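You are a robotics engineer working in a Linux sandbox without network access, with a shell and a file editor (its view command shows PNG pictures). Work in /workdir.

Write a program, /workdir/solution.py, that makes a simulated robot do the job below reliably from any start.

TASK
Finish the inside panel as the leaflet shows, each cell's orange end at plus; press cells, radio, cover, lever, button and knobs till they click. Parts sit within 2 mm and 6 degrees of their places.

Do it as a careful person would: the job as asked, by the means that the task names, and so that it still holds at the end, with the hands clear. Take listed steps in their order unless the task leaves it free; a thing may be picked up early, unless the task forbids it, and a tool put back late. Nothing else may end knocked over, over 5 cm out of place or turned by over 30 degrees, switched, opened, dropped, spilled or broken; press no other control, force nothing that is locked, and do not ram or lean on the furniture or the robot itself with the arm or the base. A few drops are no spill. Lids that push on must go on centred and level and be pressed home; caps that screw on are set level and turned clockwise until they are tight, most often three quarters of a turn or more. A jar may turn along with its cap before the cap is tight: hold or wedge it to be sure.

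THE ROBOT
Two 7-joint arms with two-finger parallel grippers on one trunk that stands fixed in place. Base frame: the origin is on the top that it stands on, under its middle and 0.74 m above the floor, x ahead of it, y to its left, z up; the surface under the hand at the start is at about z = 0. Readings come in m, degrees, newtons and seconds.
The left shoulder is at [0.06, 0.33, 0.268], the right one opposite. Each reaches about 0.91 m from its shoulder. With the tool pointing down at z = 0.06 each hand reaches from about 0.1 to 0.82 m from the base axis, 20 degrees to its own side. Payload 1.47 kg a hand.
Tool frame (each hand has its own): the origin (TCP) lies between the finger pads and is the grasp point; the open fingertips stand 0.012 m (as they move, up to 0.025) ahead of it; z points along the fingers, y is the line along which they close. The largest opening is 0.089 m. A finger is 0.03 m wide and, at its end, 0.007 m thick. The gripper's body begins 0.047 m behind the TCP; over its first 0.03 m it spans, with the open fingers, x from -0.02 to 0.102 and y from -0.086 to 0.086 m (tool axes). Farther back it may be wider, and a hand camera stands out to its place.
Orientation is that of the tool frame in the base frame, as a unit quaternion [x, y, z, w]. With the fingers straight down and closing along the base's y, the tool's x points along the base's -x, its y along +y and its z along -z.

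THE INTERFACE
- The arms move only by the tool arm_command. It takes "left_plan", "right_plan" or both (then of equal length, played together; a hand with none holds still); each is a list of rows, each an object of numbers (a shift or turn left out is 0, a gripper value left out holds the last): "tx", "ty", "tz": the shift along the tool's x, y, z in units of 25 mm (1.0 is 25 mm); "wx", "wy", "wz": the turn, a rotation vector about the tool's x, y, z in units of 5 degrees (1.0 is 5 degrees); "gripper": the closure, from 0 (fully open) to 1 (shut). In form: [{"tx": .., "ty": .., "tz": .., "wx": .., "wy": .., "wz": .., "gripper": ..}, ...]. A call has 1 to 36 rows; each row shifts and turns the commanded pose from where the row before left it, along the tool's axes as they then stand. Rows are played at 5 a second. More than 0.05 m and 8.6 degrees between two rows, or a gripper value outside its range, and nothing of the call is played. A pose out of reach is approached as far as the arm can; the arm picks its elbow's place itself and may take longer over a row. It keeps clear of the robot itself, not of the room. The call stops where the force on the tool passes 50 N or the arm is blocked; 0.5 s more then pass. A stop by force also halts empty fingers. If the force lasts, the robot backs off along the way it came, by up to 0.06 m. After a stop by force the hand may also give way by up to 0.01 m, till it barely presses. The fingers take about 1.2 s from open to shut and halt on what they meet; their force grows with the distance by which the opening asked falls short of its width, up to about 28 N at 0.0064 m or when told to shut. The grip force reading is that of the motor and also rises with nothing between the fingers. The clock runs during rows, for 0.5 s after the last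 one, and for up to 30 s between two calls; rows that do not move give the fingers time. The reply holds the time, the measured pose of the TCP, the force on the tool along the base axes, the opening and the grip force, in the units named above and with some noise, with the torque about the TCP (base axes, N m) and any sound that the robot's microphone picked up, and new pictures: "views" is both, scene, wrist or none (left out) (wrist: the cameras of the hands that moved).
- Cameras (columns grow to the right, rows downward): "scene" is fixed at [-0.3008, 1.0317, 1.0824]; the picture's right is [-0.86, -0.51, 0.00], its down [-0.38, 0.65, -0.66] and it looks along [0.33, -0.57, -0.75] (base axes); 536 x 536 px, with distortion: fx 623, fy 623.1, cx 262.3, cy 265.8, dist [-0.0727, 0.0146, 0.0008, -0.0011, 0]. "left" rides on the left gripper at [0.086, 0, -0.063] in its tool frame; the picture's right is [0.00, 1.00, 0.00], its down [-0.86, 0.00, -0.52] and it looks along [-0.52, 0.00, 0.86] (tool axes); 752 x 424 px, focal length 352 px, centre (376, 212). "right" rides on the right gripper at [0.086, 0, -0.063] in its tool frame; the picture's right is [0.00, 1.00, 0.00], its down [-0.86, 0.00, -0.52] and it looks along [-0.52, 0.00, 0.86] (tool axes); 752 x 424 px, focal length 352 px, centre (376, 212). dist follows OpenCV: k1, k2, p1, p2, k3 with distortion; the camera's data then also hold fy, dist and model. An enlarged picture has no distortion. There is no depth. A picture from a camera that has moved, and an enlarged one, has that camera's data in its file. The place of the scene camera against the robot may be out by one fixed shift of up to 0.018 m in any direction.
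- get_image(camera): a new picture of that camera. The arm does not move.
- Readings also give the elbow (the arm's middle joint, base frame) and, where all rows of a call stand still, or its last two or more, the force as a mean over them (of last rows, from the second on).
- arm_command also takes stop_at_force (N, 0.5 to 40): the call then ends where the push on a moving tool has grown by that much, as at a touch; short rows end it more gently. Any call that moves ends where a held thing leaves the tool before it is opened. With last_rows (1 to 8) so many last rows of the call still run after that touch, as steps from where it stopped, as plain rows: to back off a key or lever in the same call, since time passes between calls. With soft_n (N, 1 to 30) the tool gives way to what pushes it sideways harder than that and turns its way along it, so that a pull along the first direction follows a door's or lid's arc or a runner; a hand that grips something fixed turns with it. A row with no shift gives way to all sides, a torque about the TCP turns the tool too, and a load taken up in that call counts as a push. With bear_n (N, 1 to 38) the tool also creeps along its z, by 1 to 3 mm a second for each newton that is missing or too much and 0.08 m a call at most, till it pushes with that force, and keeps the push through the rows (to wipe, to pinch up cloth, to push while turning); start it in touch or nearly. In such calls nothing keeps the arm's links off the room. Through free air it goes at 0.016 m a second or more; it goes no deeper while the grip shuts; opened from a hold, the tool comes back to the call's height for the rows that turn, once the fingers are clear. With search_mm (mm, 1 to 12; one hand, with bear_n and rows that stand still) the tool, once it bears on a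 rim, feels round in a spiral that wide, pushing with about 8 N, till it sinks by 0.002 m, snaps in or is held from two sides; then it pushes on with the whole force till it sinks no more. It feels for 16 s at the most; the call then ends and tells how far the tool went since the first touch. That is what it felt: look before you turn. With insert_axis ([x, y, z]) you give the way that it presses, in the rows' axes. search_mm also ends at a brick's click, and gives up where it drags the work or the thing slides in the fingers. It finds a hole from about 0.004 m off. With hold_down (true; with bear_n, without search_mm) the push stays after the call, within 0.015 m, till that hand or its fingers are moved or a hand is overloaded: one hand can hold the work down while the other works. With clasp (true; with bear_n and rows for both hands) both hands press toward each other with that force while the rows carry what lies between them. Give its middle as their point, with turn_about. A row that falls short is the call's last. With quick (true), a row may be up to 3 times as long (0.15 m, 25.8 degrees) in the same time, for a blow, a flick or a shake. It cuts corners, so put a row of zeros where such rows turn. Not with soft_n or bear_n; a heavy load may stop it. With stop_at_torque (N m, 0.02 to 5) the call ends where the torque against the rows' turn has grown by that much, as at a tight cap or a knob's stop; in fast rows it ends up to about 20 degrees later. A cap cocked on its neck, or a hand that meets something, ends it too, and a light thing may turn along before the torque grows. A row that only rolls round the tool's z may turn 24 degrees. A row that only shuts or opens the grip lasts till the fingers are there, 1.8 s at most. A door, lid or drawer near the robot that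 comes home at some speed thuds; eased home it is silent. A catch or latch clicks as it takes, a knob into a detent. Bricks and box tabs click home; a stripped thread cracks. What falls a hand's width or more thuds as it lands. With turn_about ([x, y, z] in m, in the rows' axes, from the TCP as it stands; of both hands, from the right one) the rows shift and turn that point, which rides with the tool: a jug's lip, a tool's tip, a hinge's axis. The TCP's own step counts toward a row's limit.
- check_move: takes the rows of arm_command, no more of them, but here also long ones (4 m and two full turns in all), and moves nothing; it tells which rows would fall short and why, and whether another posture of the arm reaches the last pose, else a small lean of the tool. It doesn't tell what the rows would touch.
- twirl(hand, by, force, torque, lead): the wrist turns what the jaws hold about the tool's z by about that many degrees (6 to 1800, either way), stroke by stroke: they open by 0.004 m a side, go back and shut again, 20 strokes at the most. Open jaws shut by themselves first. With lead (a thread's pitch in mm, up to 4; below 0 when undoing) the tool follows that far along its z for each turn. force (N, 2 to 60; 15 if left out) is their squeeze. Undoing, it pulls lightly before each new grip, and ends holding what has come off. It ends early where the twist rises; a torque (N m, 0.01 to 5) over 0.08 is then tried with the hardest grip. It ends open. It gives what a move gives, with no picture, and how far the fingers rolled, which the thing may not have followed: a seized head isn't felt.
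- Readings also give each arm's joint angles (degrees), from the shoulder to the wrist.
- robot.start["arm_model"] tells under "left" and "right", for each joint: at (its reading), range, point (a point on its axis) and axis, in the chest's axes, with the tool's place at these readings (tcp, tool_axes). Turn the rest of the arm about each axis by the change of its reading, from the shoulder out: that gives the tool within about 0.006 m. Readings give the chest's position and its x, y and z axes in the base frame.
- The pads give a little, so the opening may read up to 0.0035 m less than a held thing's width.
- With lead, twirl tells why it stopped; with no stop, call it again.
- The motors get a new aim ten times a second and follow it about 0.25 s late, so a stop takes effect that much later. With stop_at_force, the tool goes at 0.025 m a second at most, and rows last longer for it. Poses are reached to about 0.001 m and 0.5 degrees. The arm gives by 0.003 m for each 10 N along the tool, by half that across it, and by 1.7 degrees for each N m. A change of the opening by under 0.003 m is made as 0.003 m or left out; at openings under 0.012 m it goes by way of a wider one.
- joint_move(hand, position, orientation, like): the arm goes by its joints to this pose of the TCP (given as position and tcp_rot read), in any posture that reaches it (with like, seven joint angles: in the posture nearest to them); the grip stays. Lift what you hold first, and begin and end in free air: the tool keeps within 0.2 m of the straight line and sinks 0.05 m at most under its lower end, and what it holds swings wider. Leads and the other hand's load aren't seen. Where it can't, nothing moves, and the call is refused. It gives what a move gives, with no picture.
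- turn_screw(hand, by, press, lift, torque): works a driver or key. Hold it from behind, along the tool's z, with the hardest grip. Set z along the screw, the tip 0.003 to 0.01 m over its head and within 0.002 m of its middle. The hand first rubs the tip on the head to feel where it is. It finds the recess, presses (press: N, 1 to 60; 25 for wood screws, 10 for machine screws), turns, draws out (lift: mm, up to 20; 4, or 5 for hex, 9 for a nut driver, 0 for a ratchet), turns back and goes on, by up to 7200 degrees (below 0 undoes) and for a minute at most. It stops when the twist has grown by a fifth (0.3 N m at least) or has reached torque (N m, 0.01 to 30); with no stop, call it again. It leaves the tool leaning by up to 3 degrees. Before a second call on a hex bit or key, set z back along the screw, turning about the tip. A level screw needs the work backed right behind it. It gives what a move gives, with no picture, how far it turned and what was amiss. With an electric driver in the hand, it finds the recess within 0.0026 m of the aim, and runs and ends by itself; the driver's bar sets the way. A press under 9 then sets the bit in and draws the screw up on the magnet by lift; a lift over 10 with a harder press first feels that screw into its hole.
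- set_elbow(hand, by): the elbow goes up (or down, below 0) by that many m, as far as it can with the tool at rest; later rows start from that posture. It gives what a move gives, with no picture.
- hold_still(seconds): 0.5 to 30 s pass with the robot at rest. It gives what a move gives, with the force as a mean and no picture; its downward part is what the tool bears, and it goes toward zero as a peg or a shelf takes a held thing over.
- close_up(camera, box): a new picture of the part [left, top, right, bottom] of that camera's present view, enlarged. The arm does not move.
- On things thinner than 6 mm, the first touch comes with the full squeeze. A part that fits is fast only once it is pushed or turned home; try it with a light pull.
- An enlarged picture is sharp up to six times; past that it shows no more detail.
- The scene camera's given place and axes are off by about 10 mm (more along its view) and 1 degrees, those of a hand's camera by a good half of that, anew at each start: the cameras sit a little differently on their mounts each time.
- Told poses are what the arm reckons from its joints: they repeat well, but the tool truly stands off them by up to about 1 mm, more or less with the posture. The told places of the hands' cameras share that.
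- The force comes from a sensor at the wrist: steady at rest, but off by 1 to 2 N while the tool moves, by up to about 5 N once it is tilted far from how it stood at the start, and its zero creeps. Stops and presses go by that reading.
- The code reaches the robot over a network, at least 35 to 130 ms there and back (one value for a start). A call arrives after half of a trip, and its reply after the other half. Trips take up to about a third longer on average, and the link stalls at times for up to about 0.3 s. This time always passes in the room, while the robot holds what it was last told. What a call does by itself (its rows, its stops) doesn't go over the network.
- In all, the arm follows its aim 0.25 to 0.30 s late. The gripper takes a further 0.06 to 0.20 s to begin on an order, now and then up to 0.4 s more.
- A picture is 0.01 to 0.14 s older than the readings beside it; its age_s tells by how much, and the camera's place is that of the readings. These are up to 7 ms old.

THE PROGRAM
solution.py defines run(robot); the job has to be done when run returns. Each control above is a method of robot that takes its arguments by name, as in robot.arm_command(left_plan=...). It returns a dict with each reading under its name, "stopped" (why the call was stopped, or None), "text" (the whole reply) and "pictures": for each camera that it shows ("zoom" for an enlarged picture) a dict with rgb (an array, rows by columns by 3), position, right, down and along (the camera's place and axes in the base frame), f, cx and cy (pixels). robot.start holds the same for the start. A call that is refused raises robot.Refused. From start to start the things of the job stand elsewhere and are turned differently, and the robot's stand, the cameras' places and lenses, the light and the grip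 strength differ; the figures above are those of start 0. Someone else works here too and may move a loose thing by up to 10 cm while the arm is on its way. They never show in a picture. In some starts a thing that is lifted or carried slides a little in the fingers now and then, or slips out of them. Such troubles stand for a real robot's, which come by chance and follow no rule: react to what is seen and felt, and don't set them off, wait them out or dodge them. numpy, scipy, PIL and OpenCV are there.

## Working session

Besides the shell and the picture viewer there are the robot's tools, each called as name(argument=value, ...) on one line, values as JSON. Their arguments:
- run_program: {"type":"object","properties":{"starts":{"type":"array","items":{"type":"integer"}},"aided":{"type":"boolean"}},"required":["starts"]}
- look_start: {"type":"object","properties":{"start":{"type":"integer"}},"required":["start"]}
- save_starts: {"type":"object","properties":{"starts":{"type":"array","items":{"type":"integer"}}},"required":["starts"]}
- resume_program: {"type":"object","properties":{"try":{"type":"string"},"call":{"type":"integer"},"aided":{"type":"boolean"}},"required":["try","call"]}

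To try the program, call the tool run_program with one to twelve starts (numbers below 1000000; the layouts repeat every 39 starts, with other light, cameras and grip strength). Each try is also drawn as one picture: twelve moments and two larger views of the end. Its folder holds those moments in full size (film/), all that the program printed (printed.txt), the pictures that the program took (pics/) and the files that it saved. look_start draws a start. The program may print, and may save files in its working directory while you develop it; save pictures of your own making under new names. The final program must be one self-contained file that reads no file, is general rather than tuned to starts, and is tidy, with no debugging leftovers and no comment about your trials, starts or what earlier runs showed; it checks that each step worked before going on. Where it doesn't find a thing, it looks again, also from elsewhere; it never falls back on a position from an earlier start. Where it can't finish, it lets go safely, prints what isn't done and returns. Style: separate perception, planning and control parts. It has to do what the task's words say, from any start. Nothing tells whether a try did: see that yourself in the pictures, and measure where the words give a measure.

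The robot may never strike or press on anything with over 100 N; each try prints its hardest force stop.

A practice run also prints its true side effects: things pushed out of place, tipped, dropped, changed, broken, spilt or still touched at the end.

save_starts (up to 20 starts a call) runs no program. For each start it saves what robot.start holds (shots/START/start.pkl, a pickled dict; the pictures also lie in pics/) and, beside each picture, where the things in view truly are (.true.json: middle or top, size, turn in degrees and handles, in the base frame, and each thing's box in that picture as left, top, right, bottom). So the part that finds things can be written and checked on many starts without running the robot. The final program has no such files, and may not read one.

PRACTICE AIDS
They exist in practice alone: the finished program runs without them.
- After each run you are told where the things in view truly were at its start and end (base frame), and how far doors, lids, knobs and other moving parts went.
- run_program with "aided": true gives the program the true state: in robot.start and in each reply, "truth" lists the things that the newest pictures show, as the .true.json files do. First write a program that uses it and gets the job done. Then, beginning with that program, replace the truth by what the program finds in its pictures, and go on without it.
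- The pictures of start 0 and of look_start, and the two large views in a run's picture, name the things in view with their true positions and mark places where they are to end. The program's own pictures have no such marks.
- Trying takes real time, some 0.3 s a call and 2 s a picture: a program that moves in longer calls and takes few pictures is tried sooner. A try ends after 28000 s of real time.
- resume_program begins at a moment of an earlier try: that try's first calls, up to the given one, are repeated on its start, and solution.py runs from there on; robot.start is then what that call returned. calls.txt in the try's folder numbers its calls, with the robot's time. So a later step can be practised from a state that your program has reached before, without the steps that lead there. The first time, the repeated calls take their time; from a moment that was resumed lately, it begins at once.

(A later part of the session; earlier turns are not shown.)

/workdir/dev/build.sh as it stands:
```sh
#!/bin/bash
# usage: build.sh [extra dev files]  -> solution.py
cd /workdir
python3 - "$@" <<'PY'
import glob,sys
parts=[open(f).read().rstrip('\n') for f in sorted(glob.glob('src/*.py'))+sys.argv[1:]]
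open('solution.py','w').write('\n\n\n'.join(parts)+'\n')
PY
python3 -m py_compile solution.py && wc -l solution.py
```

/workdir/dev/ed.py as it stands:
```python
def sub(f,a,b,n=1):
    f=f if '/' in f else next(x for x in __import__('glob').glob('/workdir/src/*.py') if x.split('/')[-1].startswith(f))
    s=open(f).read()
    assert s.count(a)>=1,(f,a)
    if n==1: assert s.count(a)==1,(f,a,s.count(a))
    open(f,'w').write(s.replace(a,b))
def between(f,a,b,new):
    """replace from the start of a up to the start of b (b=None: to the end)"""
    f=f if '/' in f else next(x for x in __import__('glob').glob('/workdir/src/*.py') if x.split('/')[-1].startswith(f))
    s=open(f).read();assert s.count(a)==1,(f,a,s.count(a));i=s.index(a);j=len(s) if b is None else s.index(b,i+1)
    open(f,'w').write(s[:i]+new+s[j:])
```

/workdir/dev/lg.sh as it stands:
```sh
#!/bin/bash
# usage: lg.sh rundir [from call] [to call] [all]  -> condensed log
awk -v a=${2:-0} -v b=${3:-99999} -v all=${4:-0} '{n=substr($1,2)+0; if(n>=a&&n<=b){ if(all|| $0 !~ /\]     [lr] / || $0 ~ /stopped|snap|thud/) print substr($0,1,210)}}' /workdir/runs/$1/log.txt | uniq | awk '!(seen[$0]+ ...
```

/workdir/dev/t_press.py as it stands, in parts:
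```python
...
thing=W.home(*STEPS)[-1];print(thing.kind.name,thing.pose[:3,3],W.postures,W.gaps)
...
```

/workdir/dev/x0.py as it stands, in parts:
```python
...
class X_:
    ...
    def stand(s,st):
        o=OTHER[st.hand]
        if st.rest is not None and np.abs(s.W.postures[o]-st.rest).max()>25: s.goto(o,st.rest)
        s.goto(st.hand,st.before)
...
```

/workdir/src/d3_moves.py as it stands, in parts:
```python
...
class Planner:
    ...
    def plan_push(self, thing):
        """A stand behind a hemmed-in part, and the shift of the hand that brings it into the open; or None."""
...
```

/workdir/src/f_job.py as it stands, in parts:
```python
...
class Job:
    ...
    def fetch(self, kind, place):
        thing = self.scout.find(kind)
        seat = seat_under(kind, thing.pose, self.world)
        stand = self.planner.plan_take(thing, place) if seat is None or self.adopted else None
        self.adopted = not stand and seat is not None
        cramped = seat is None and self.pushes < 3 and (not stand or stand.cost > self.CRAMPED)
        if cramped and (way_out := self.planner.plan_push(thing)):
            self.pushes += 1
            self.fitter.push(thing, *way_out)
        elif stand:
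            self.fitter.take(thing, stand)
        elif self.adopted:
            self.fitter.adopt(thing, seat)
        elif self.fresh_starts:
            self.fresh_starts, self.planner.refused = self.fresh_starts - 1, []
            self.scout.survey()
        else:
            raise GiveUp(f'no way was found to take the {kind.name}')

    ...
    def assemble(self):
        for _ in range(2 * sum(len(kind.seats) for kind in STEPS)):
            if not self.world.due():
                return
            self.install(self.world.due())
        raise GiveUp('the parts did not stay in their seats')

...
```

```bash
cd /workdir; dev/lg.sh 045_start277 186 625 | grep -v -E "plan_look|look round|joint_move" | cut -c1-165 | awk '/search|recognise/{n++; if(n>12 && $0 ~ /None$/) next} {print}' | head -90
```

```text
[186 383.4] ADVANCE cell
[190 390.6]     r rows11 stop_at_force=6 p [ 251.  -339.5   63.3] e [0. 0. 0.] gap 10.1 F [-0.2  0.6  1.6] stopped in row 11   
[194 398.3] UNSEATED
[194 398.3]   plan_press 0s right cost 9.0 tilt 10 w 0.0 open 0 short 0.0 grip [  2.5  -0.9  25.1 140.6  98.4   8.6]
[199 408.1]     r rows15 stop_at_force=14 p [ 224.4 -298.5   70.2] e [0. 0. 0.] gap 0.0 F [-1.3 -0.1  1.6] stopped in row 11  snap 
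[200 410.1]     r rows12 stop_at_force=28 p [ 224.7 -298.    70.3] e [0. 0. 0.] gap 0.0 F [-1.7  0.2  3.9] stopped in row 7 (  
[201 412.5]     r rows14 stop_at_force=40 p [ 225.1 -297.4   70.5] e [0. 0. 0.] gap 0.0 F [-2.1  0.2  5.9] stopped in row 9 (  
[202 414.1]     r rows7 stop_at_force=40 p [ 224.8 -296.8   70.3] e [0. 0. 0.] gap 0.0 F [-2.3  0.1  6.7] stopped in row 5 (  
[204 415.9]   confirm carrier None 0.35 False
[204 415.9] PRINT Trying again: the carrier has left its pocket.
[204 415.9] ADVANCE carrier
[211 426.4]   search 42s [ 221.4 -309.5   20. ] [58. 90.] carrier -> (0.68, array([ 229.3, -309.7,   39.3]), 17, [1.0, 0.0])
[214 461.7]   search 173s [ 221.4 -309.5   20. ] [58. 90.] carrier -> (0.69, array([ 229.7, -309.5,   40.5]), 20, [0.0, 0.0])
[216 494.6]   recognise 16s [269.6 175.6] [33.5 55. ] ['lever', 'cassette', 'thumb knob', 'carrier', 'cover'] -> ('lever', 0.96, True, array([284. , 190.8,  16. ]), 
[219 516.8]   recognise 4s [  53. -177.] [40.5 41.7] ['cassette'] -> ('cassette', 0.77, False, array([  51.6, -177.2,    9. ]), 0, None)
[221 524.3]   recognise 8s [ 342. -318.] [24. 28.] ['thumb knob', 'button', 'privacy knob'] -> ('button', 0.93, False, array([ 342.3, -318. ,    7.4]), 0, None)
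[232 551.2]   gains [ 94. 100. 107.]
[241 560.7]   gains [ 91. 101. 109.]
[241 560.7] SURVEY 6s [('EASEL', [492.0, -175.0]), ('FIXTURE', [221.0, -199.0]), ('HOUSING', [221.0, -199.0]), ('PARTS_BOARD', [237.0, 126.0]), ('CELL_BOARD', [98.0,
[243 568.7]   recognise 9s [285. 194.] [ 41.  100.4] ['lever', 'carrier', 'cover'] -> ('lever', 0.87, True, array([283.6, 189.9,  15.3]), 20, None)
[247 584.4]   recognise 7s [ 478.  -622.5] [ 71.9 107. ] ['cover', 'carrier'] -> ('cover', 0.95, False, array([ 478. , -622.6,    8.7]), 0, None)
[251 600.4]   recognise 4s [  52.5 -176.5] [42.4 43. ] ['cassette'] -> ('cassette', 0.84, False, array([  51.1, -178.7,    9. ]), 0, None)
[252 600.4]   recognise 7s [  96. -106.] [32. 32.] ['privacy knob', 'thumb knob'] -> ('privacy knob', 0.87, False, array([  97.1, -105.6,   13.1]), 0, None)
[255 617.0]   recognise 8s [124.  40.] [24. 28.] ['thumb knob', 'button', 'privacy knob'] -> ('thumb knob', 0.77, False, array([123.2,  37.8,  13.1]), 0, None)
[259 633.5]   recognise 2s [ 103.8 -507.6] [17.1 51.2] ['cell'] -> ('cell', 1.02, False, array([ 104.7, -509.5,   11.9]), 0, 2.0)
[261 638.7]   recognise 8s [ 342. -318.] [24. 24.] ['thumb knob', 'button', 'privacy knob'] -> ('button', 0.94, False, array([ 342.3, -318.2,    7.4]), 0, None)
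[263 649.9]   recognise 4s [  77.  -601.2] [17.3 48.8] ['cell', 'cassette'] -> ('cell', 1.01, False, array([  75.5, -600.9,   12. ]), 0, 2.0)
[274 715.1]   recognise 5s [285. 194.] [ 41.  100.4] ['lever'] -> ('lever', 0.88, True, array([284.4, 190.2,  15.3]), 20, None)
[274 715.1]   search 13s [285. 194.   0.] [ 41.  100.4] lever -> (0.87, array([284.2, 190.3,  15. ]), 20, None)
[274 715.1]   plan_take 3s right cost 42.3 tilt 48 w 3.0 open 17 short 0.0 grip [  27.5  -17.6   31.6 -100.8  100.8   41.8]
[274 715.1]   plan_push 1s [ 229.7 -309.5   40.5] ('right cost 5.1 tilt 30 w 0.0 open 0 short 0.0 grip [   6.1    0.    24.5 -110.4 -110.4   29.6]', array([ 187.2, -
[285 756.9] ADVANCE carrier
[291 764.3]   search 79s [ 242.1 -309.1   20. ] [61.  90.1] carrier -> (0.63, array([ 235.2, -310.8,   31.7]), 180, [0.0, 0.0])
[384 1507.3]   search 58s [ 221.4 -259.5   35. ] [58. 90.] carrier -> (0.65, array([ 235.6, -309.2,   39.3]), 17, [-1.0, -1.0])
[392 1632.5]   search 178s [ 221.4 -324.5   20. ] [58. 90.] carrier -> (0.73, array([ 235.1, -309.5,   38.9]), 21, [-1.0, 0.0])
[392 1632.5]   plan_take 8s right cost 39.7 tilt 36 w 3.0 open 8 short 0.0 grip [-27.5  17.2  43.9 110.4 110.4 -29.6]
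[392 1632.5]   plan_push 1s [ 235.1 -309.4   38.9] ('right cost 4.5 tilt 30 w 0.0 open 0 short 0.0 grip [   5.3    3.    24.5  -80.4 -139.3   37.3]', array([ 188.6, 
[400 1674.3] ADVANCE carrier
[408 1716.6]   search 401s [ 240.5 -309.7   20. ] [61.  90.1] carrier -> (0.67, array([ 236. , -309.7,   40. ]), 21, [1.0, 0.0])
[418 1764.6]   gains [ 93. 100. 107.]
[427 1775.0]   gains [ 95. 101. 105.]
[427 1775.0] SURVEY 6s [('EASEL', [492.0, -175.0]), ('FIXTURE', [221.0, -199.0]), ('HOUSING', [221.0, -199.0]), ('PARTS_BOARD', [237.0, 126.0]), ('CELL_BOARD', [98.0
[431 1786.1]   recognise 6s [ 476.6 -621. ] [ 76.4 109.1] ['cover', 'carrier'] -> ('cover', 0.95, False, array([ 478. , -622.7,    8.7]), 0, None)
[437 1809.6]   recognise 10s [261.  221.2] [100.2 135.7] ['cover', 'carrier', 'lever'] -> ('lever', 0.91, True, array([284.2, 191.6,  14.7]), 24, None)
[437 1809.6]   search 13s [261.  221.2   0. ] [100.2 135.7] lever -> (0.72, array([283.7, 190.4,  17.4]), 21, None)
[442 1840.2]   recognise 4s [  52.8 -176.4] [41.1 42.9] ['cassette'] -> ('cassette', 0.79, False, array([  51.6, -177.5,    8.9]), 0, None)
[448 1869.6]   recognise 12s [175. 111.] [ 84.8 239.2] ['cover', 'carrier', 'lever'] -> ('carrier', 0.73, True, array([207.2, -30.4,  19.1]), 173, 0.0)
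[459 1989.7]   recognise 5s [ 341.5 -317.5] [26.9 28.3] ['thumb knob', 'button'] -> ('button', 0.9, False, array([ 342.8, -318.2,    7.4]), 0, None)
[461 1998.2]   recognise 8s [125.  42.] [30. 32.] ['thumb knob', 'button', 'cassette'] -> ('thumb knob', 0.84, False, array([123.4,  39.7,  13.1]), 0, None)
[462 1998.2]   recognise 10s [  97.1 -106.7] [31.2 36.5] ['privacy knob', 'thumb knob', 'cassette'] -> ('privacy knob', 0.92, False, array([  97.6, -103. ,   13. ]),
[465 2022.7]   recognise 17s [  99.6 -533.5] [ 80.8 201.6] ['cover', 'carrier', 'lever', 'cassette'] -> ('cassette', 0.66, False, array([  81.5, -595.5,   18.5]), 12
[467 2022.7]   recognise 2s [ 101.3 -509.1] [16.9 51.3] ['cell'] -> ('cell', 0.98, False, array([ 104.5, -509.5,   12. ]), 0, 2.0)
[489 2158.4]   recognise 6s [ 87.4 403.8] [10.1 15.2] ['button', 'spindle', 'thumb knob'] -> ('spindle', 0.61, False, array([ 95.7, 429.8,   3.9]), 90, None)
[527 2397.3]   plan_take 8s right cost 39.3 tilt 36 w 3.0 open 8 short 0.0 grip [-27.5  16.6  42.7 110.4 110.4 -29.6]
[527 2397.3]   plan_push 1s [ 236.  -309.7   40. ] ('right cost 4.9 tilt 30 w 0.0 open 0 short 0.0 grip [   5.3    3.    24.5  -80.4 -139.3   37.3]', array([ 189.5, 
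[537 2440.7] ADVANCE carrier
[545 2482.8]   search 372s [ 241.5 -309.8   20. ] [61.  90.3] carrier -> (0.7, array([ 238. , -309.9,   39.6]), 19, [1.0, 0.0])
[545 2482.8]   plan_take 11s right cost 40.8 tilt 48 w 3.0 open 8 short 0.0 grip [ -27.5   26.    40.   100.8 -100.8   41.8]
[552 2523.2]   confirm carrier [-1.2 -0.9  0.2 -0.6 -3.3 -0.4] 0.72 [ 236.8 -310.8   39.9]
[554 2528.2]     r rows10 stop_at_force=6 p [ 200.2 -283.4   57.7] e [0. 0. 0.] gap 7.6 F [-0.7 -0.9  0. ] stopped in row 10   
[557 2531.8]   in hand carrier [-0.1 -0.6 -0.5 -0.1  0.2  0. ] sup 0.6 0.59
[557 2531.8] ADVANCE carrier
[557 2531.8]   plan_put 0s right cost 13.4 tilt 45 w 2.7 open 7 short 4 grip [ -27.7   26.6   40.6  101.2 -100.9   41.7]
[567 2548.7]   in hand carrier [ 0.3  0.4  7.1 -0.9 -0.1 -0.2] sup 0.6 0.66
[568 2550.9] PRINT Trying again: the carrier has moved in the fingers.
[568 2550.9] ADVANCE carrier
[568 2550.9]   plan_put 0s right cost 11.6 tilt 45 w 2.7 open 7 short 0 grip [ -27.8   31.8   45.3  101.6 -101.    42.8]
[572 2553.0]   in hand carrier [-0.   0.1  0.1  0.1 -0.1  0. ] sup 0.61 0.64
[572 2553.0]   socket housing moved [-0.3 -0.7  0.   0.   0.  -0.2] sup [0.55, 0.59] base [ 0. -0.  0.  0. -0.  0.] at [ 221.1 -310.2   20. ]
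[574 2557.9]     r rows14 stop_at_force=6 p [ 192.8 -278.2   74.9] e [0. 0. 0.] gap 3.2 F [-0.4 -1.4 -1.1] stopped in row 8 (  
[575 2561.3]     r rows4 bear_n=6 search_mm=3.5 p [ 190.8 -277.8   64. ] e [0. 0. 0.] gap 3.6 F [-0.5 -2.2  0.3] stopped in row 4 (right hand): it sank and bears aga
[575 2561.3]   lowered to -1.05
[577 2564.6] ADVANCE cell
[577 2564.6]   plan_press 0s left cost 6.9 tilt 10 w 0.0 open 0 short 0.0 grip [  -2.5   -0.9   25.1  -99.7 -142.4   12.5]
[585 2584.9]     l rows15 stop_at_force=14 p [ 219.  -278.8   68.4] e [0. 0. 0.] gap 0.0 F [ 0.  -0.2  1.6] stopped in row 14   
[586 2587.8]     l rows11 stop_at_force=28 p [ 218.6 -281.7   68. ] e [0. 0. 0.] gap 0.0 F [-0.3  1.8  3.8] stopped in row 11   
[587 2591.3]     l rows13 stop_at_force=40 p [ 218.4 -282.3   67.9] e [0. 0. 0.] gap 0.0 F [-0.3  2.4  3.6] stopped in row 13   
[589 2593.9]     l rows6  p [ 218.4 -283.3   62.3] e [0. 0. 0.] gap 5.7 F [-1.   0.8  3.6] stopped in row 1 (left hand): the force on the tool passed its limit at 50
[590 2593.9]   confirm carrier [-0.1 -0.6  0.1  0.3 -0.2 -0. ] 0.62 [ 221.  -310.8   30.4]
[590 2593.9] PRINT Trying again: the cell is not home.
[590 2593.9] ADVANCE cell
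[590 2593.9]   plan_press 0s right cost 9.6 tilt 10 w 0.0 open 0 short 0.0 grip [  2.5  -0.9  25.1 140.6  98.4   8.6]
[599 2616.3]     r rows15 stop_at_force=14 p [ 223.9 -299.5   61.6] e [0. 0. 0.] gap 0.0 F [-0.3 -0.8  2.6] stopped in row 15   
[600 2618.1]     r rows7 stop_at_force=28 p [ 224.5 -299.    61.5] e [0. 0. 0.] gap 0.0 F [-0.1 -0.4  4.5] stopped in row 6 (  
[601 2620.5]     r rows10 stop_at_force=40 p [ 224.8 -298.7   61.4] e [0. 0. 0.] gap 0.0 F [-0.5 -1.2  4.7] stopped in row 9 (  
[602 2622.1]     r rows5 stop_at_force=40 p [ 225.1 -298.4   61.7] e [0. 0. 0.] gap 0.0 F [-0.3 -1.7  9.4] stopped in row 5 (  
[603 2623.9] PRINT The cell is down on its seat, but no click was heard.
[603 2623.9]   pressed; clicks 0
[603 2623.9] ADVANCE cell
[609 2631.5]   search 10s [ 221.2 -277.7   23. ] [25. 50.] cell -> (0.74, array([ 221.6, -277.1,   30. ]), 0, [2.0, 2.0])
```

```bash
cd /workdir && python3 - <<'E'
exec(open('/workdir/dev/ed.py').read())
sub('f_','''        cramped = seat is None and self.pushes < 3 and (not stand or stand.cost > self.CRAMPED)
        if cramped and (way_out := self.planner.plan_push(thing)):
''','''        cramped = not stand or (stand.cost > self.CRAMPED and not thing.leaning)
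        if cramped and seat is None and self.pushes < 3 and (way_out := self.planner.plan_push(thing)):
''')
E
rm -f dev/resume.txt; awk 'length>120' src/*.py; dev/build.sh dev/dbg.py
```

```text
2892 solution.py
```

run_program(starts=[278,279,280,281,282,283,284,285,286,287,288,289])

```text
start 278: the program ran to its end; ended at 2384 s after 448 calls; force stops 0; side effects: none; picture: runs/046_start278/film.png
truly, at the start (base frame, m): cell carrier middle [0.35, -0.202, 0.011], turned -68.0 degrees; return spring cassette middle [0.434, 0.036, 0.009], turned 43.0 degrees; radio module middle [0.188, 0.045, 0.005], turned -142.0 degrees; alkaline cell middle [0.185, -0.083, 0.012], turned -101.0 degrees; alkaline cell middle [0.176, -0.13, 0.012], turned 79.0 degrees; alkaline cell middle [0.166, -0.177, 0.012], turned 79.0 degrees; alkaline cell middle [0.157, -0.224, 0.012], turned -101.0 degrees; cell cover middle [0.314, -0.323, 0.009], turned 160.0 degrees; paddle lever middle [0.355, 0.32, 0.012], turned -129.0 degrees; lever button middle [0.185, 0.411, 0.007], turned -165.0 degrees; thumb turn knob middle [0.445, 0.19, 0.013], turned 65.0 degrees; privacy turn knob middle [0.172, 0.194, 0.013], turned -30.0 degrees; inside panel leaflet middle [0.601, 0.157, 0.133], turned -91.0 degrees; inside panel housing middle [0.27, 0.15, 0.022], turned -90.0 degrees; cell board middle [0.171, -0.155, 0.005], turned -101.0 degrees; lever parts board middle [0.301, 0.494, 0.013], turned -85.0 degrees
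truly, at the end (base frame, m): cell carrier middle [0.35, -0.202, 0.011], turned -68.0 degrees; return spring cassette middle [0.434, 0.036, 0.009], turned 43.0 degrees; radio module middle [0.27, 0.11, 0.039], turned 91.0 degrees; alkaline cell middle [0.185, -0.083, 0.012], turned -101.0 degrees; alkaline cell middle [0.176, -0.13, 0.012], turned 79.0 degrees; alkaline cell middle [0.166, -0.177, 0.012], turned 79.0 degrees; alkaline cell middle [0.157, -0.224, 0.012], turned -101.0 degrees; cell cover middle [0.314, -0.323, 0.009], turned 160.0 degrees; paddle lever middle [0.355, 0.32, 0.012], turned -129.0 degrees; lever button middle [0.185, 0.411, 0.007], turned -165.0 degrees; thumb turn knob middle [0.445, 0.19, 0.013], turned 65.0 degrees; privacy turn knob middle [0.172, 0.194, 0.013], turned -30.0 degrees
[445, 7 retries] Stopped, as the radio is nowhere to be seen. Not fitted: radio, carrier, cell, cover, cassette, spindle, lever, button, privacy knob, thumb knob.
[448, 7 retries] end clock 2384.0 cpu 3022 wall 5659

start 279: the program ran to its end; ended at 888 s after 461 calls; force stops 0; side effects: none; picture: runs/046_start279/film.png
truly, at the start (base frame, m): cell carrier middle [0.32, -0.343, 0.011], turned -94.0 degrees; lever spindle middle [0.25, 0.3, 0.025], turned -90.0 degrees; radio module middle [0.417, 0.015, 0.005], turned -64.0 degrees; alkaline cell middle [0.202, -0.326, 0.012], turned -97.0 degrees; alkaline cell middle [0.196, -0.374, 0.012], turned 83.0 degrees; alkaline cell middle [0.19, -0.421, 0.012], turned 83.0 degrees; alkaline cell middle [0.183, -0.469, 0.012], turned -97.0 degrees; cell cover middle [0.404, -0.174, 0.009], turned -176.0 degrees; paddle lever middle [0.091, 0.207, 0.01], turned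 120.0 degrees; lever button middle [0.396, -0.059, 0.007], turned -151.0 degrees; privacy turn knob middle [0.362, 0.017, 0.013], turned -22.0 degrees; inside panel leaflet middle [0.599, -0.175, 0.133], turned -87.0 degrees; inside panel housing middle [0.27, -0.1, 0.022], turned -90.0 degrees; lever parts board middle [0.285, 0.225, 0.013], turned -90.0 degrees; cell board middle [0.193, -0.399, 0.005], turned -97.0 degrees
truly, at the end (base frame, m): return spring cassette middle [0.271, -0.089, 0.034], turned -90.0 degrees; radio module middle [0.27, -0.14, 0.033], turned 90.0 degrees; cell cover middle [0.27, -0.21, 0.044], turned 90.0 degrees; paddle lever middle [0.27, -0.114, 0.059], turned -90.0 degrees; lever button middle [0.27, -0.088, 0.075], turned -134.0 degrees; thumb turn knob middle [0.27, -0.032, 0.039], turned 90.0 degrees; privacy turn knob middle [0.27, 0.016, 0.039], turned 90.0 degrees
[456, 2 retries] All parts are fitted.
[458, 2 retries] end clock 888.2 cpu 206 wall 1657

start 280: the program ran to its end; ended at 807 s after 410 calls; force stops 0; side effects: none; picture: runs/046_start280/film.png
truly, at the start (base frame, m): cell carrier middle [0.206, -0.228, 0.011], turned 110.0 degrees; return spring cassette middle [0.495, 0.468, 0.009], turned 39.0 degrees; lever spindle middle [0.241, 0.684, 0.025], turned -93.0 degrees; radio module middle [0.364, 0.212, 0.005], turned -162.0 degrees; alkaline cell middle [0.146, 0.079, 0.012], turned -94.0 degrees; alkaline cell middle [0.143, 0.032, 0.012], turned 86.0 degrees; alkaline cell middle [0.139, -0.016, 0.012], turned 86.0 degrees; alkaline cell middle [0.136, -0.064, 0.012], turned -94.0 degrees; cell cover middle [0.319, -0.265, 0.009], turned 104.0 degrees;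 paddle lever middle [0.243, 0.754, 0.01], turned 148.0 degrees; lever button middle [0.101, 0.466, 0.007], turned -38.0 degrees; thumb turn knob middle [0.414, 0.417, 0.013], turned 141.0 degrees; privacy turn knob middle [0.367, 0.268, 0.013], turned -1.0 degrees; inside panel leaflet middle [0.589, 0.16, 0.133], turned -86.0 degrees; inside panel housing middle [0.27, 0.25, 0.022], turned -90.0 degrees; cell board middle [0.141, 0.007, 0.005], turned -94.0 degrees
truly, at the end (base frame, m): return spring cassette middle [0.27, 0.261, 0.034], turned 90.0 degrees; radio module middle [0.27, 0.21, 0.033], turned 90.0 degrees; cell cover middle [0.27, 0.14, 0.044], turned 90.0 degrees; paddle lever middle [0.27, 0.236, 0.059], turned -90.0 degrees; lever button middle [0.27, 0.262, 0.075], turned -74.0 degrees; thumb turn knob middle [0.27, 0.318, 0.039], turned 91.0 degrees; privacy turn knob middle [0.27, 0.366, 0.039], turned 90.0 degrees
[406, 0 retries] All parts are fitted.
[408, 0 retries] end clock 806.7 cpu 175 wall 1533

start 281: the program ran to its end; ended at 856 s after 441 calls; force stops 0; side effects: none; picture: runs/046_start281/film.png
truly, at the start (base frame, m): cell carrier middle [0.429, -0.391, 0.011], turned -100.0 degrees; return spring cassette middle [0.339, -0.028, 0.009], turned -6.0 degrees; lever spindle middle [0.25, 0.25, 0.025], turned -90.0 degrees; radio module middle [0.185, -0.323, 0.005], turned 53.0 degrees; alkaline cell middle [0.301, -0.404, 0.012], turned -100.0 degrees; alkaline cell middle [0.293, -0.452, 0.012], turned 80.0 degrees; alkaline cell middle [0.285, -0.499, 0.012], turned 80.0 degrees; alkaline cell middle [0.277, -0.546, 0.012], turned -100.0 degrees; cell cover middle [0.036, -0.512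, 0.009], turned 86.0 degrees; paddle lever middle [0.159, 0.049, 0.01], turned -65.0 degrees; lever button middle [0.466, 0.172, 0.007], turned -134.0 degrees; thumb turn knob middle [0.396, 0.127, 0.013], turned -8.0 degrees; privacy turn knob middle [0.172, -0.038, 0.013], turned -21.0 degrees; inside panel leaflet middle [0.548, -0.08, 0.133], turned -85.0 degrees; inside panel housing middle [0.27, -0.15, 0.022], turned -90.0 degrees; lever parts board middle [0.285, 0.175, 0.013], turned -90.0 degrees
truly, at the end (base frame, m): return spring cassette middle [0.271, -0.138, 0.034], turned 90.0 degrees; cell cover middle [0.27, -0.26, 0.044], turned -90.0 degrees; paddle lever middle [0.27, -0.164, 0.059], turned -90.0 degrees; lever button middle [0.27, -0.138, 0.075], turned -164.0 degrees; thumb turn knob middle [0.27, -0.082, 0.039], turned -90.0 degrees; privacy turn knob middle [0.27, -0.034, 0.039], turned 91.0 degrees
[439, 0 retries] All parts are fitted.
[441, 0 retries] end clock 855.6 cpu 165 wall 1592

start 282: the program ran to its end; ended at 879 s after 434 calls; force stops 0; side effects: none; picture: runs/046_start282/film.png
truly, at the start (base frame, m): cell carrier middle [0.382, -0.226, 0.011], turned -99.0 degrees; return spring cassette middle [0.433, -0.04, 0.009], turned 96.0 degrees; lever spindle middle [0.25, 0.402, 0.025], turned -89.0 degrees; radio module middle [0.378, -0.021, 0.005], turned -17.0 degrees; alkaline cell middle [0.234, -0.259, 0.012], turned -103.0 degrees; alkaline cell middle [0.223, -0.306, 0.012], turned 77.0 degrees; alkaline cell middle [0.212, -0.352, 0.012], turned 77.0 degrees; alkaline cell middle [0.201, -0.399, 0.012], turned -103.0 degrees; cell cover middle [0.46, -0.346, 0.009],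 turned -24.0 degrees; paddle lever middle [0.347, 0.328, 0.016], turned -106.0 degrees; lever button middle [0.396, 0.452, 0.007], turned 127.0 degrees; thumb turn knob middle [0.436, 0.258, 0.013], turned -1.0 degrees; privacy turn knob middle [0.151, 0.257, 0.013], turned 128.0 degrees; inside panel housing middle [0.27, 0.0, 0.022], turned -90.0 degrees; inside panel leaflet middle [0.596, 0.016, 0.133], turned -95.0 degrees; lever parts board middle [0.287, 0.328, 0.013], turned -89.0 degrees
truly, at the end (base frame, m): return spring cassette middle [0.271, 0.012, 0.034], turned 90.0 degrees; radio module middle [0.271, -0.04, 0.033], turned 90.0 degrees; cell cover middle [0.271, -0.11, 0.044], turned 90.0 degrees; paddle lever middle [0.27, -0.014, 0.059], turned -90.0 degrees; lever button middle [0.27, 0.012, 0.075], turned 165.0 degrees; thumb turn knob middle [0.27, 0.068, 0.039], turned 90.0 degrees; privacy turn knob middle [0.27, 0.116, 0.039], turned -90.0 degrees
[432, 1 retries] All parts are fitted.
[434, 1 retries] end clock 878.8 cpu 226 wall 1730

start 283: the program ran to its end; ended at 926 s after 487 calls; force stops 0; side effects: none; picture: runs/046_start283/film.png
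truly, at the start (base frame, m): cell carrier middle [0.083, -0.114, 0.011], turned 43.0 degrees; return spring cassette middle [0.085, 0.453, 0.009], turned 133.0 degrees; lever spindle middle [0.262, 0.436, 0.025], turned -86.0 degrees; radio module middle [0.352, -0.15, 0.005], turned -117.0 degrees; alkaline cell middle [0.25, -0.187, 0.012], turned -90.0 degrees; alkaline cell middle [0.25, -0.235, 0.012], turned 90.0 degrees; alkaline cell middle [0.25, -0.283, 0.012], turned 90.0 degrees; alkaline cell middle [0.25, -0.331, 0.012], turned -90.0 degrees; cell cover middle [0.412, -0.448, 0.009], turned -63.0 degrees; paddle lever middle [0.307, 0.395, 0.015], turned 97.0 degrees; lever button middle [0.312, 0.309, 0.012], turned 74.0 degrees; thumb turn knob middle [0.354, 0.311, 0.018], turned -87.0 degrees; privacy turn knob middle [0.157, 0.501, 0.013], turned 131.0 degrees; inside panel leaflet middle [0.598, -0.018, 0.133], turned -85.0 degrees; lever parts board middle [0.302, 0.363, 0.013], turned -86.0 degrees; inside panel housing middle [0.27, 0.05, 0.022], turned -90.0 degrees
truly, at the end (base frame, m): return spring cassette middle [0.27, 0.062, 0.034], turned 90.0 degrees; radio module middle [0.27, 0.01, 0.033], turned -90.0 degrees; cell cover middle [0.27, -0.06, 0.044], turned -90.0 degrees; paddle lever middle [0.27, 0.036, 0.059], turned -90.0 degrees; lever button middle [0.27, 0.062, 0.075], turned 0.0 degrees; thumb turn knob middle [0.27, 0.118, 0.039], turned -90.0 degrees; privacy turn knob middle [0.27, 0.166, 0.039], turned 89.0 degrees
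[483, 0 retries] All parts are fitted.
[485, 0 retries] end clock 926.2 cpu 217 wall 1689

start 284: the program ran to its end; ended at 2947 s after 665 calls; force stops 0; side effects: inside button on the floor; picture: runs/046_start284/film.png
truly, at the start (base frame, m): cell carrier middle [0.335, -0.11, 0.011], turned -36.0 degrees; return spring cassette middle [0.403, 0.368, 0.009], turned 46.0 degrees; radio module middle [0.373, 0.518, 0.005], turned -173.0 degrees; alkaline cell middle [0.152, -0.008, 0.012], turned -107.0 degrees; alkaline cell middle [0.138, -0.054, 0.012], turned 73.0 degrees; alkaline cell middle [0.123, -0.1, 0.012], turned 73.0 degrees; alkaline cell middle [0.109, -0.146, 0.012], turned -107.0 degrees; paddle lever middle [0.27, 0.551, 0.015], turned 169.0 degrees; lever button middle [0.186, 0.241, 0.007], turned 0.0 degrees; thumb turn knob middle [0.171, 0.177, 0.013], turned 148.0 degrees; privacy turn knob middle [0.426, 0.112, 0.013], turned -93.0 degrees; inside panel leaflet middle [0.585, 0.175, 0.133], turned -96.0 degrees; inside panel housing middle [0.27, 0.15, 0.022], turned -90.0 degrees; lever parts board middle [0.229, 0.524, 0.013], turned -100.0 degrees; cell board middle [0.13, -0.078, 0.005], turned -107.0 degrees
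truly, at the end (base frame, m): return spring cassette middle [0.271, 0.162, 0.034], turned 90.0 degrees; cell cover middle [0.27, 0.04, 0.044], turned 90.0 degrees; paddle lever middle [0.27, 0.136, 0.059], turned -91.0 degrees; lever button middle [-0.36, -0.049, -0.732], turned 59.0 degrees; thumb turn knob middle [0.171, 0.177, 0.013], turned 148.0 degrees; privacy turn knob middle [0.426, 0.112, 0.013], turned -93.0 degrees
[664, 3 retries] Stopped, as the button is nowhere to be seen. Not fitted: button, privacy knob, thumb knob.
[665, 3 retries] end clock 2946.5 cpu 2813 wall 5892

start 285: the program ran to its end; ended at 777 s after 417 calls; force stops 0; side effects: none; picture: runs/046_start285/film.png
truly, at the start (base frame, m): cell carrier middle [0.533, -0.45, 0.011], turned -56.0 degrees; return spring cassette middle [0.184, 0.107, 0.009], turned 88.0 degrees; lever spindle middle [0.295, 0.364, 0.025], turned -102.0 degrees; radio module middle [0.463, 0.01, 0.005], turned 163.0 degrees; alkaline cell middle [0.23, -0.275, 0.012], turned -108.0 degrees; alkaline cell middle [0.215, -0.321, 0.012], turned 72.0 degrees; alkaline cell middle [0.2, -0.367, 0.012], turned 72.0 degrees; alkaline cell middle [0.184, -0.412, 0.012], turned -108.0 degrees; cell cover middle [0.34, -0.544, 0.009], turned 16.0 degrees; paddle lever middle [0.394, 0.079, 0.01], turned -10.0 degrees; lever button middle [0.152, -0.051, 0.007], turned 133.0 degrees; thumb turn knob middle [0.111, 0.226, 0.013], turned -121.0 degrees; privacy turn knob middle [0.391, -0.023, 0.013], turned -119.0 degrees; inside panel leaflet middle [0.61, 0.042, 0.133], turned -91.0 degrees; inside panel housing middle [0.27, -0.05, 0.022], turned -90.0 degrees; lever parts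 board middle [0.314, 0.283, 0.013], turned -102.0 degrees
truly, at the end (base frame, m): return spring cassette middle [0.27, -0.038, 0.034], turned 90.0 degrees; radio module middle [0.27, -0.09, 0.033], turned -90.0 degrees; cell cover middle [0.27, -0.16, 0.044], turned -90.0 degrees; paddle lever middle [0.27, -0.064, 0.059], turned -90.0 degrees; lever button middle [0.27, -0.038, 0.075], turned 0.0 degrees; thumb turn knob middle [0.27, 0.018, 0.039], turned -90.0 degrees; privacy turn knob middle [0.27, 0.066, 0.039], turned 90.0 degrees
[415, 1 retries] All parts are fitted.
[417, 1 retries] end clock 777.2 cpu 202 wall 1553

start 286: the program ran to its end; ended at 831 s after 431 calls; force stops 0; side effects: none; picture: runs/046_start286/film.png
truly, at the start (base frame, m): cell carrier middle [0.393, -0.361, 0.011], turned -7.0 degrees; return spring cassette middle [0.451, 0.108, 0.009], turned -53.0 degrees; radio module middle [0.432, 0.036, 0.005], turned -156.0 degrees; alkaline cell middle [0.248, -0.432, 0.012], turned -122.0 degrees; alkaline cell middle [0.223, -0.473, 0.012], turned 58.0 degrees; alkaline cell middle [0.197, -0.513, 0.012], turned 58.0 degrees; alkaline cell middle [0.172, -0.554, 0.012], turned -122.0 degrees; cell cover middle [0.464, -0.595, 0.009], turned 106.0 degrees; paddle lever middle [0.425, -0.04, 0.01], turned 13.0 degrees; lever button middle [0.406, -0.158, 0.007], turned 98.0 degrees; thumb turn knob middle [0.127, 0.075, 0.013], turned -75.0 degrees; privacy turn knob middle [0.041, 0.231, 0.013], turned -105.0 degrees; inside panel leaflet middle [0.592, -0.188, 0.133], turned -93.0 degrees; inside panel housing middle [0.27, -0.15, 0.022], turned -90.0 degrees; cell board middle [0.209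, -0.494, 0.005], turned -122.0 degrees
truly, at the end (base frame, m): return spring cassette middle [0.271, -0.138, 0.034], turned -90.0 degrees; cell cover middle [0.271, -0.26, 0.044], turned 90.0 degrees; paddle lever middle [0.271, -0.164, 0.059], turned -90.0 degrees; lever button middle [0.271, -0.138, 0.075], turned -44.0 degrees; thumb turn knob middle [0.271, -0.082, 0.039], turned 90.0 degrees; privacy turn knob middle [0.271, -0.034, 0.039], turned 90.0 degrees
[429, 0 retries] All parts are fitted.
[431, 0 retries] end clock 830.8 cpu 189 wall 1624

start 287: the program ran to its end; ended at 806 s after 405 calls; force stops 0; side effects: none; picture: runs/046_start287/film.png
truly, at the start (base frame, m): cell carrier middle [0.286, -0.19, 0.011], turned -68.0 degrees; return spring cassette middle [0.439, 0.172, 0.009], turned 168.0 degrees; lever spindle middle [0.274, 0.574, 0.025], turned -82.0 degrees; radio module middle [0.4, -0.036, 0.005], turned 171.0 degrees; alkaline cell middle [0.148, -0.015, 0.012], turned -108.0 degrees; alkaline cell middle [0.133, -0.061, 0.012], turned 72.0 degrees; alkaline cell middle [0.118, -0.107, 0.012], turned 72.0 degrees; alkaline cell middle [0.103, -0.152, 0.012], turned -108.0 degrees; cell cover middle [0.554, -0.238, 0.009], turned 162.0 degrees; paddle lever middle [0.342, 0.582, 0.016], turned -99.0 degrees; lever button middle [0.196, 0.453, 0.007], turned 166.0 degrees; thumb turn knob middle [0.175, 0.153, 0.013], turned 8.0 degrees; privacy turn knob middle [0.354, 0.17, 0.013], turned -85.0 degrees; inside panel leaflet middle [0.577, 0.061, 0.133], turned -91.0 degrees; lever parts board middle [0.319, 0.504, 0.013], turned -82.0 degrees; inside panel housing middle [0.27, 0.15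, 0.022], turned -90.0 degrees
truly, at the end (base frame, m): return spring cassette middle [0.27, 0.162, 0.034], turned -90.0 degrees; cell cover middle [0.27, 0.04, 0.044], turned -90.0 degrees; paddle lever middle [0.271, 0.136, 0.059], turned -88.0 degrees; lever button middle [0.27, 0.162, 0.075], turned 164.0 degrees; thumb turn knob middle [0.27, 0.218, 0.039], turned 90.0 degrees; privacy turn knob middle [0.27, 0.266, 0.039], turned 90.0 degrees
[400, 0 retries] All parts are fitted.
[403, 0 retries] end clock 805.5 cpu 214 wall 1580

start 288: the program ran to its end; ended at 889 s after 452 calls; force stops 1, the hardest at 50 N; side effects: none; picture: runs/046_start288/film.png
truly, at the start (base frame, m): return spring cassette middle [0.32, 0.151, 0.009], turned 161.0 degrees; lever spindle middle [0.098, 0.638, 0.025], turned -103.0 degrees; radio module middle [0.315, 0.248, 0.005], turned -61.0 degrees; alkaline cell middle [0.288, -0.061, 0.012], turned -103.0 degrees; alkaline cell middle [0.277, -0.107, 0.012], turned 77.0 degrees; alkaline cell middle [0.266, -0.154, 0.012], turned 77.0 degrees; alkaline cell middle [0.256, -0.201, 0.012], turned -103.0 degrees; cell cover middle [0.45, -0.1, 0.009], turned 126.0 degrees; paddle lever middle [0.355, 0.489, 0.01], turned 5.0 degrees; thumb turn knob middle [0.112, 0.498, 0.018], turned 151.0 degrees; privacy turn knob middle [0.187, 0.63, 0.018], turned -27.0 degrees; inside panel leaflet middle [0.548, 0.202, 0.133], turned -95.0 degrees; cell board middle [0.272, -0.132, 0.005], turned -103.0 degrees; foam block middle [0.82, -0.11, 0.13]; inside panel housing middle [0.22, 0.2, 0.022], turned -90.0 degrees; lever parts board middle [0.115, 0.556, 0.013], turned -103.0 degrees
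truly, at the end (base frame, m): return spring cassette middle [0.22, 0.213, 0.034], turned -91.0 degrees; radio module middle [0.22, 0.16, 0.033], turned 90.0 degrees; cell cover middle [0.22, 0.09, 0.044], turned 90.0 degrees; paddle lever middle [0.22, 0.186, 0.059], turned -91.0 degrees; lever button middle [0.22, 0.212, 0.075], turned 14.0 degrees; thumb turn knob middle [0.22, 0.268, 0.039], turned 91.0 degrees; privacy turn knob middle [0.22, 0.316, 0.039], turned -90.0 degrees
[449, 0 retries] All parts are fitted.
[452, 0 retries] end clock 889.4 cpu 194 wall 1679

start 289: the program ran to its end; ended at 851 s after 463 calls; force stops 0; side effects: none; picture: runs/046_start289/film.png
truly, at the start (base frame, m): cell carrier middle [0.373, 0.013, 0.011], turned 71.0 degrees; return spring cassette middle [0.163, 0.401, 0.009], turned -56.0 degrees; lever spindle middle [0.25, 0.55, 0.025], turned -90.0 degrees; radio module middle [0.401, 0.419, 0.005], turned 37.0 degrees; alkaline cell middle [0.152, 0.028, 0.012], turned -89.0 degrees; alkaline cell middle [0.153, -0.02, 0.012], turned 91.0 degrees; alkaline cell middle [0.154, -0.068, 0.012], turned 91.0 degrees; alkaline cell middle [0.154, -0.116, 0.012], turned -89.0 degrees; cell cover middle [0.364, -0.307, 0.009], turned -158.0 degrees; paddle lever middle [0.432, 0.574, 0.01], turned -55.0 degrees; lever button middle [0.337, 0.425, 0.012], turned -151.0 degrees; thumb turn knob middle [0.265, 0.366, 0.018], turned -178.0 degrees; privacy turn knob middle [0.369, 0.309, 0.013], turned 173.0 degrees; lever parts board middle [0.285, 0.475, 0.013], turned -90.0 degrees; inside panel leaflet middle [0.561, 0.219, 0.133], turned -86.0 degrees; inside panel housing middle [0.27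, 0.15, 0.022], turned -90.0 degrees
truly, at the end (base frame, m): return spring cassette middle [0.27, 0.162, 0.034], turned -90.0 degrees; radio module middle [0.27, 0.11, 0.033], turned -89.0 degrees; cell cover middle [0.27, 0.04, 0.044], turned -90.0 degrees; paddle lever middle [0.27, 0.136, 0.059], turned -90.0 degrees; lever button middle [0.27, 0.162, 0.075], turned -120.0 degrees; thumb turn knob middle [0.27, 0.218, 0.039], turned 90.0 degrees; privacy turn knob middle [0.27, 0.266, 0.039], turned -91.0 degrees
[456, 1 retries] All parts are fitted.
[458, 1 retries] end clock 851.4 cpu 222 wall 1716
```

```bash
cd /workdir; dev/lg.sh 046_start278 34 150 | grep -v -E "plan_look|joint_move" | cut -c1-185 | head -70
```

```text
[35 44.1]   gains [ 95. 102. 104.]
[35 44.1] SURVEY 13s [('EASEL', [601.0, 155.0]), ('FIXTURE', [270.0, 151.0]), ('HOUSING', [270.0, 151.0]), ('PARTS_BOARD', [301.0, 494.0]), ('CELL_BOARD', [170.0, -154.0])] [([48.0, 42.
[35 44.1] ADVANCE radio
[37 55.3]   recognise 5s [444. 190.] [28. 28.] ['radio', 'thumb knob'] -> ('thumb knob', 0.86, False, array([444.6, 189.7,  13.1]), 0, None)
[42 68.7]   recognise 6s [184. 411.] [24. 26.] ['radio', 'thumb knob', 'button'] -> ('button', 0.97, False, array([185.3, 410.4,   7.4]), 0, None)
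[45 80.2]   recognise 5s [189.  45.] [34. 34.] ['radio', 'thumb knob'] -> ('radio', 0.98, False, array([187.9,  45.2,   4.9]), 90, 0.0)
[47 89.6]   recognise 2s [189.  45.] [34. 34.] ['radio'] -> ('radio', 0.95, False, array([188.9,  45.1,   5. ]), 90, 0.7)
[47 89.6]   plan_take 3s right cost 14.8 tilt 0 w 28.0 open 42 short 0.0 grip [ -0.  -20.8  -3.  -69.3 -69.3 -69.3]
[55 107.9]   confirm radio [-0.7 -0.4 -0.2 -0.2  0.5  0.2] 1.01 [188.2  44.7   4.7]
[60 115.8]   in hand radio [-0.1  0.2  0.1  0.2  1.2 -0.2] sup 0.91 0.94
[60 115.8] ADVANCE radio
[60 115.8]   plan_put 0s None
[60 115.8]   plan_exchange 4s ('right cost 0.0 tilt 28 w 28.1 open 36 short 0.0 grip [ -0.1 -20.7  -2.6 -70.2 -69.7 -68.7]', 'left cost 0.0 tilt 63 w 10.0 open 18 short 0.0 grip [ -0.  
[66 133.4]   in hand radio [ 0.5 -0.4 -0.6 -0.1 -0.6  0.1] sup 0.94 0.96
[72 141.9]   in hand radio [-0.6 -0.   0.3 -0.   0.5  0.1] sup 0.95 0.95
[72 141.9] ADVANCE radio
[72 141.9]   plan_put 0s left cost 0.9 tilt 1 w 9.9 open 14 short 0 grip [ -1.   -0.   43.4   0.1 179.3   0.1]
[77 153.8] PRINT Trying again: the radio slipped out of the fingers.
[77 153.8] ADVANCE radio
[80 157.8]   look round True [([270.0, 111.0], [25.0, 28.0])]
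[83 161.3]   search 19s [270.  111.1  35. ] [25. 28.] radio -> (0.66, array([244.9,  73.3,  48.8]), 19, [0.3, 1.0])
[85 185.8]   search 98s [270.  111.1  35. ] [25. 28.] radio -> None
[86 185.8]   recognise 8s [171.2 195.6] [30.4 30.4] ['privacy knob', 'radio', 'thumb knob'] -> ('privacy knob', 0.89, False, array([172.3, 195.5,  13.1]), 0, None)
[88 228.6]   recognise 4s [47.9 41.7] [10.6 31.5] ['spindle', 'radio', 'button'] -> None
[93 242.1]   recognise 15s [47.9 41.7] [10.6 31.5] ['spindle', 'radio', 'button', 'thumb knob', 'cell', 'privacy knob', 'cassette', 'lever'] -> None
[93 242.1]   search 14s [47.9 41.7  0. ] [10.6 31.5] radio -> None
[98 277.8]   recognise 3s [ 164.2 -176.9] [16.5 49.4] ['cell', 'radio'] -> ('cell', 1.05, False, array([ 166.8, -177.8,   12.3]), 0, 2.0)
[99 277.8]   recognise 6s [184.8 -84. ] [17.  48.2] ['cell', 'radio', 'cassette'] -> ('cell', 1.06, False, array([185.6, -83.7,  12.2]), 0, 2.0)
[100 277.8]   recognise 3s [ 174.  -130.2] [15.3 49.4] ['cell', 'radio'] -> ('cell', 1.03, False, array([ 176.1, -130.7,   12.3]), 0, 2.0)
[102 292.6]   recognise 6s [ 155.7 -225.8] [18.3 49.2] ['cell', 'cassette', 'radio'] -> ('cell', 1.08, False, array([ 156.9, -224.6,   12.1]), 0, 2.0)
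[105 304.5]   recognise 14s [47.9 41.7] [10.6 31.5] ['spindle', 'radio', 'button', 'thumb knob', 'cell', 'privacy knob', 'cassette', 'lever'] -> None
[105 304.5]   search 39s [47.9 41.7  0. ] [10.6 31.5] radio -> None
[108 342.3]   recognise 4s [433.  36.] [38. 40.] ['cassette'] -> ('cassette', 0.92, False, array([433.7,  36.4,   9. ]), 0, None)
[110 349.7]   recognise 12s [350.1 321.2] [54.7 99.9] ['carrier', 'cover', 'lever'] -> ('lever', 1.01, True, array([354.2, 320. ,  11.9]), 25, None)
[118 370.0]   gains [ 94. 100. 106.]
[128 382.8]   gains [ 96. 101. 103.]
[128 382.8] SURVEY 6s [('EASEL', [601.0, 155.0]), ('FIXTURE', [270.0, 151.0]), ('HOUSING', [270.0, 151.0]), ('PARTS_BOARD', [301.0, 494.0]), ('CELL_BOARD', [170.0, -153.0])] [([155.0, -
[132 396.9]   recognise 6s [184. 410.] [24. 28.] ['radio', 'thumb knob', 'button'] -> ('button', 0.96, False, array([185.3, 410.4,   7.4]), 0, None)
[135 408.1]   recognise 5s [444. 191.] [28. 30.] ['radio', 'thumb knob'] -> ('thumb knob', 0.92, False, array([444.7, 190.4,  13. ]), 0, None)
[137 416.4]   recognise 8s [171. 198.] [30. 32.] ['privacy knob', 'radio', 'thumb knob'] -> ('privacy knob', 0.93, False, array([171.4, 194.7,  13.2]), 0, None)
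[139 427.5]   recognise 6s [ 172.4 -129.7] [17.1 49.3] ['cell', 'radio', 'cassette'] -> ('cell', 1.02, False, array([ 175.7, -130.1,   12.1]), 0, 2.0)
[142 438.0]   recognise 3s [ 163.1 -176.7] [16.8 51. ] ['cell', 'radio'] -> ('cell', 1.03, False, array([ 166.1, -177.3,   12.2]), 0, 2.0)
[143 438.0]   recognise 6s [183.8 -84.1] [17.3 49.5] ['cell', 'radio', 'cassette'] -> ('cell', 1.03, False, array([184.9, -83.4,  12.1]), 0, 2.0)
[147 452.4]   recognise 6s [ 154.7 -225.4] [18.6 50.9] ['cell', 'cassette', 'radio'] -> ('cell', 1.04, False, array([ 156.7, -224.5,   12.2]), 0, 2.0)
[149 461.1]   recognise 5s [434.  36.] [36. 36.] ['cassette'] -> ('cassette', 0.92, False, array([433.6,  36.2,   9. ]), 0, None)
```

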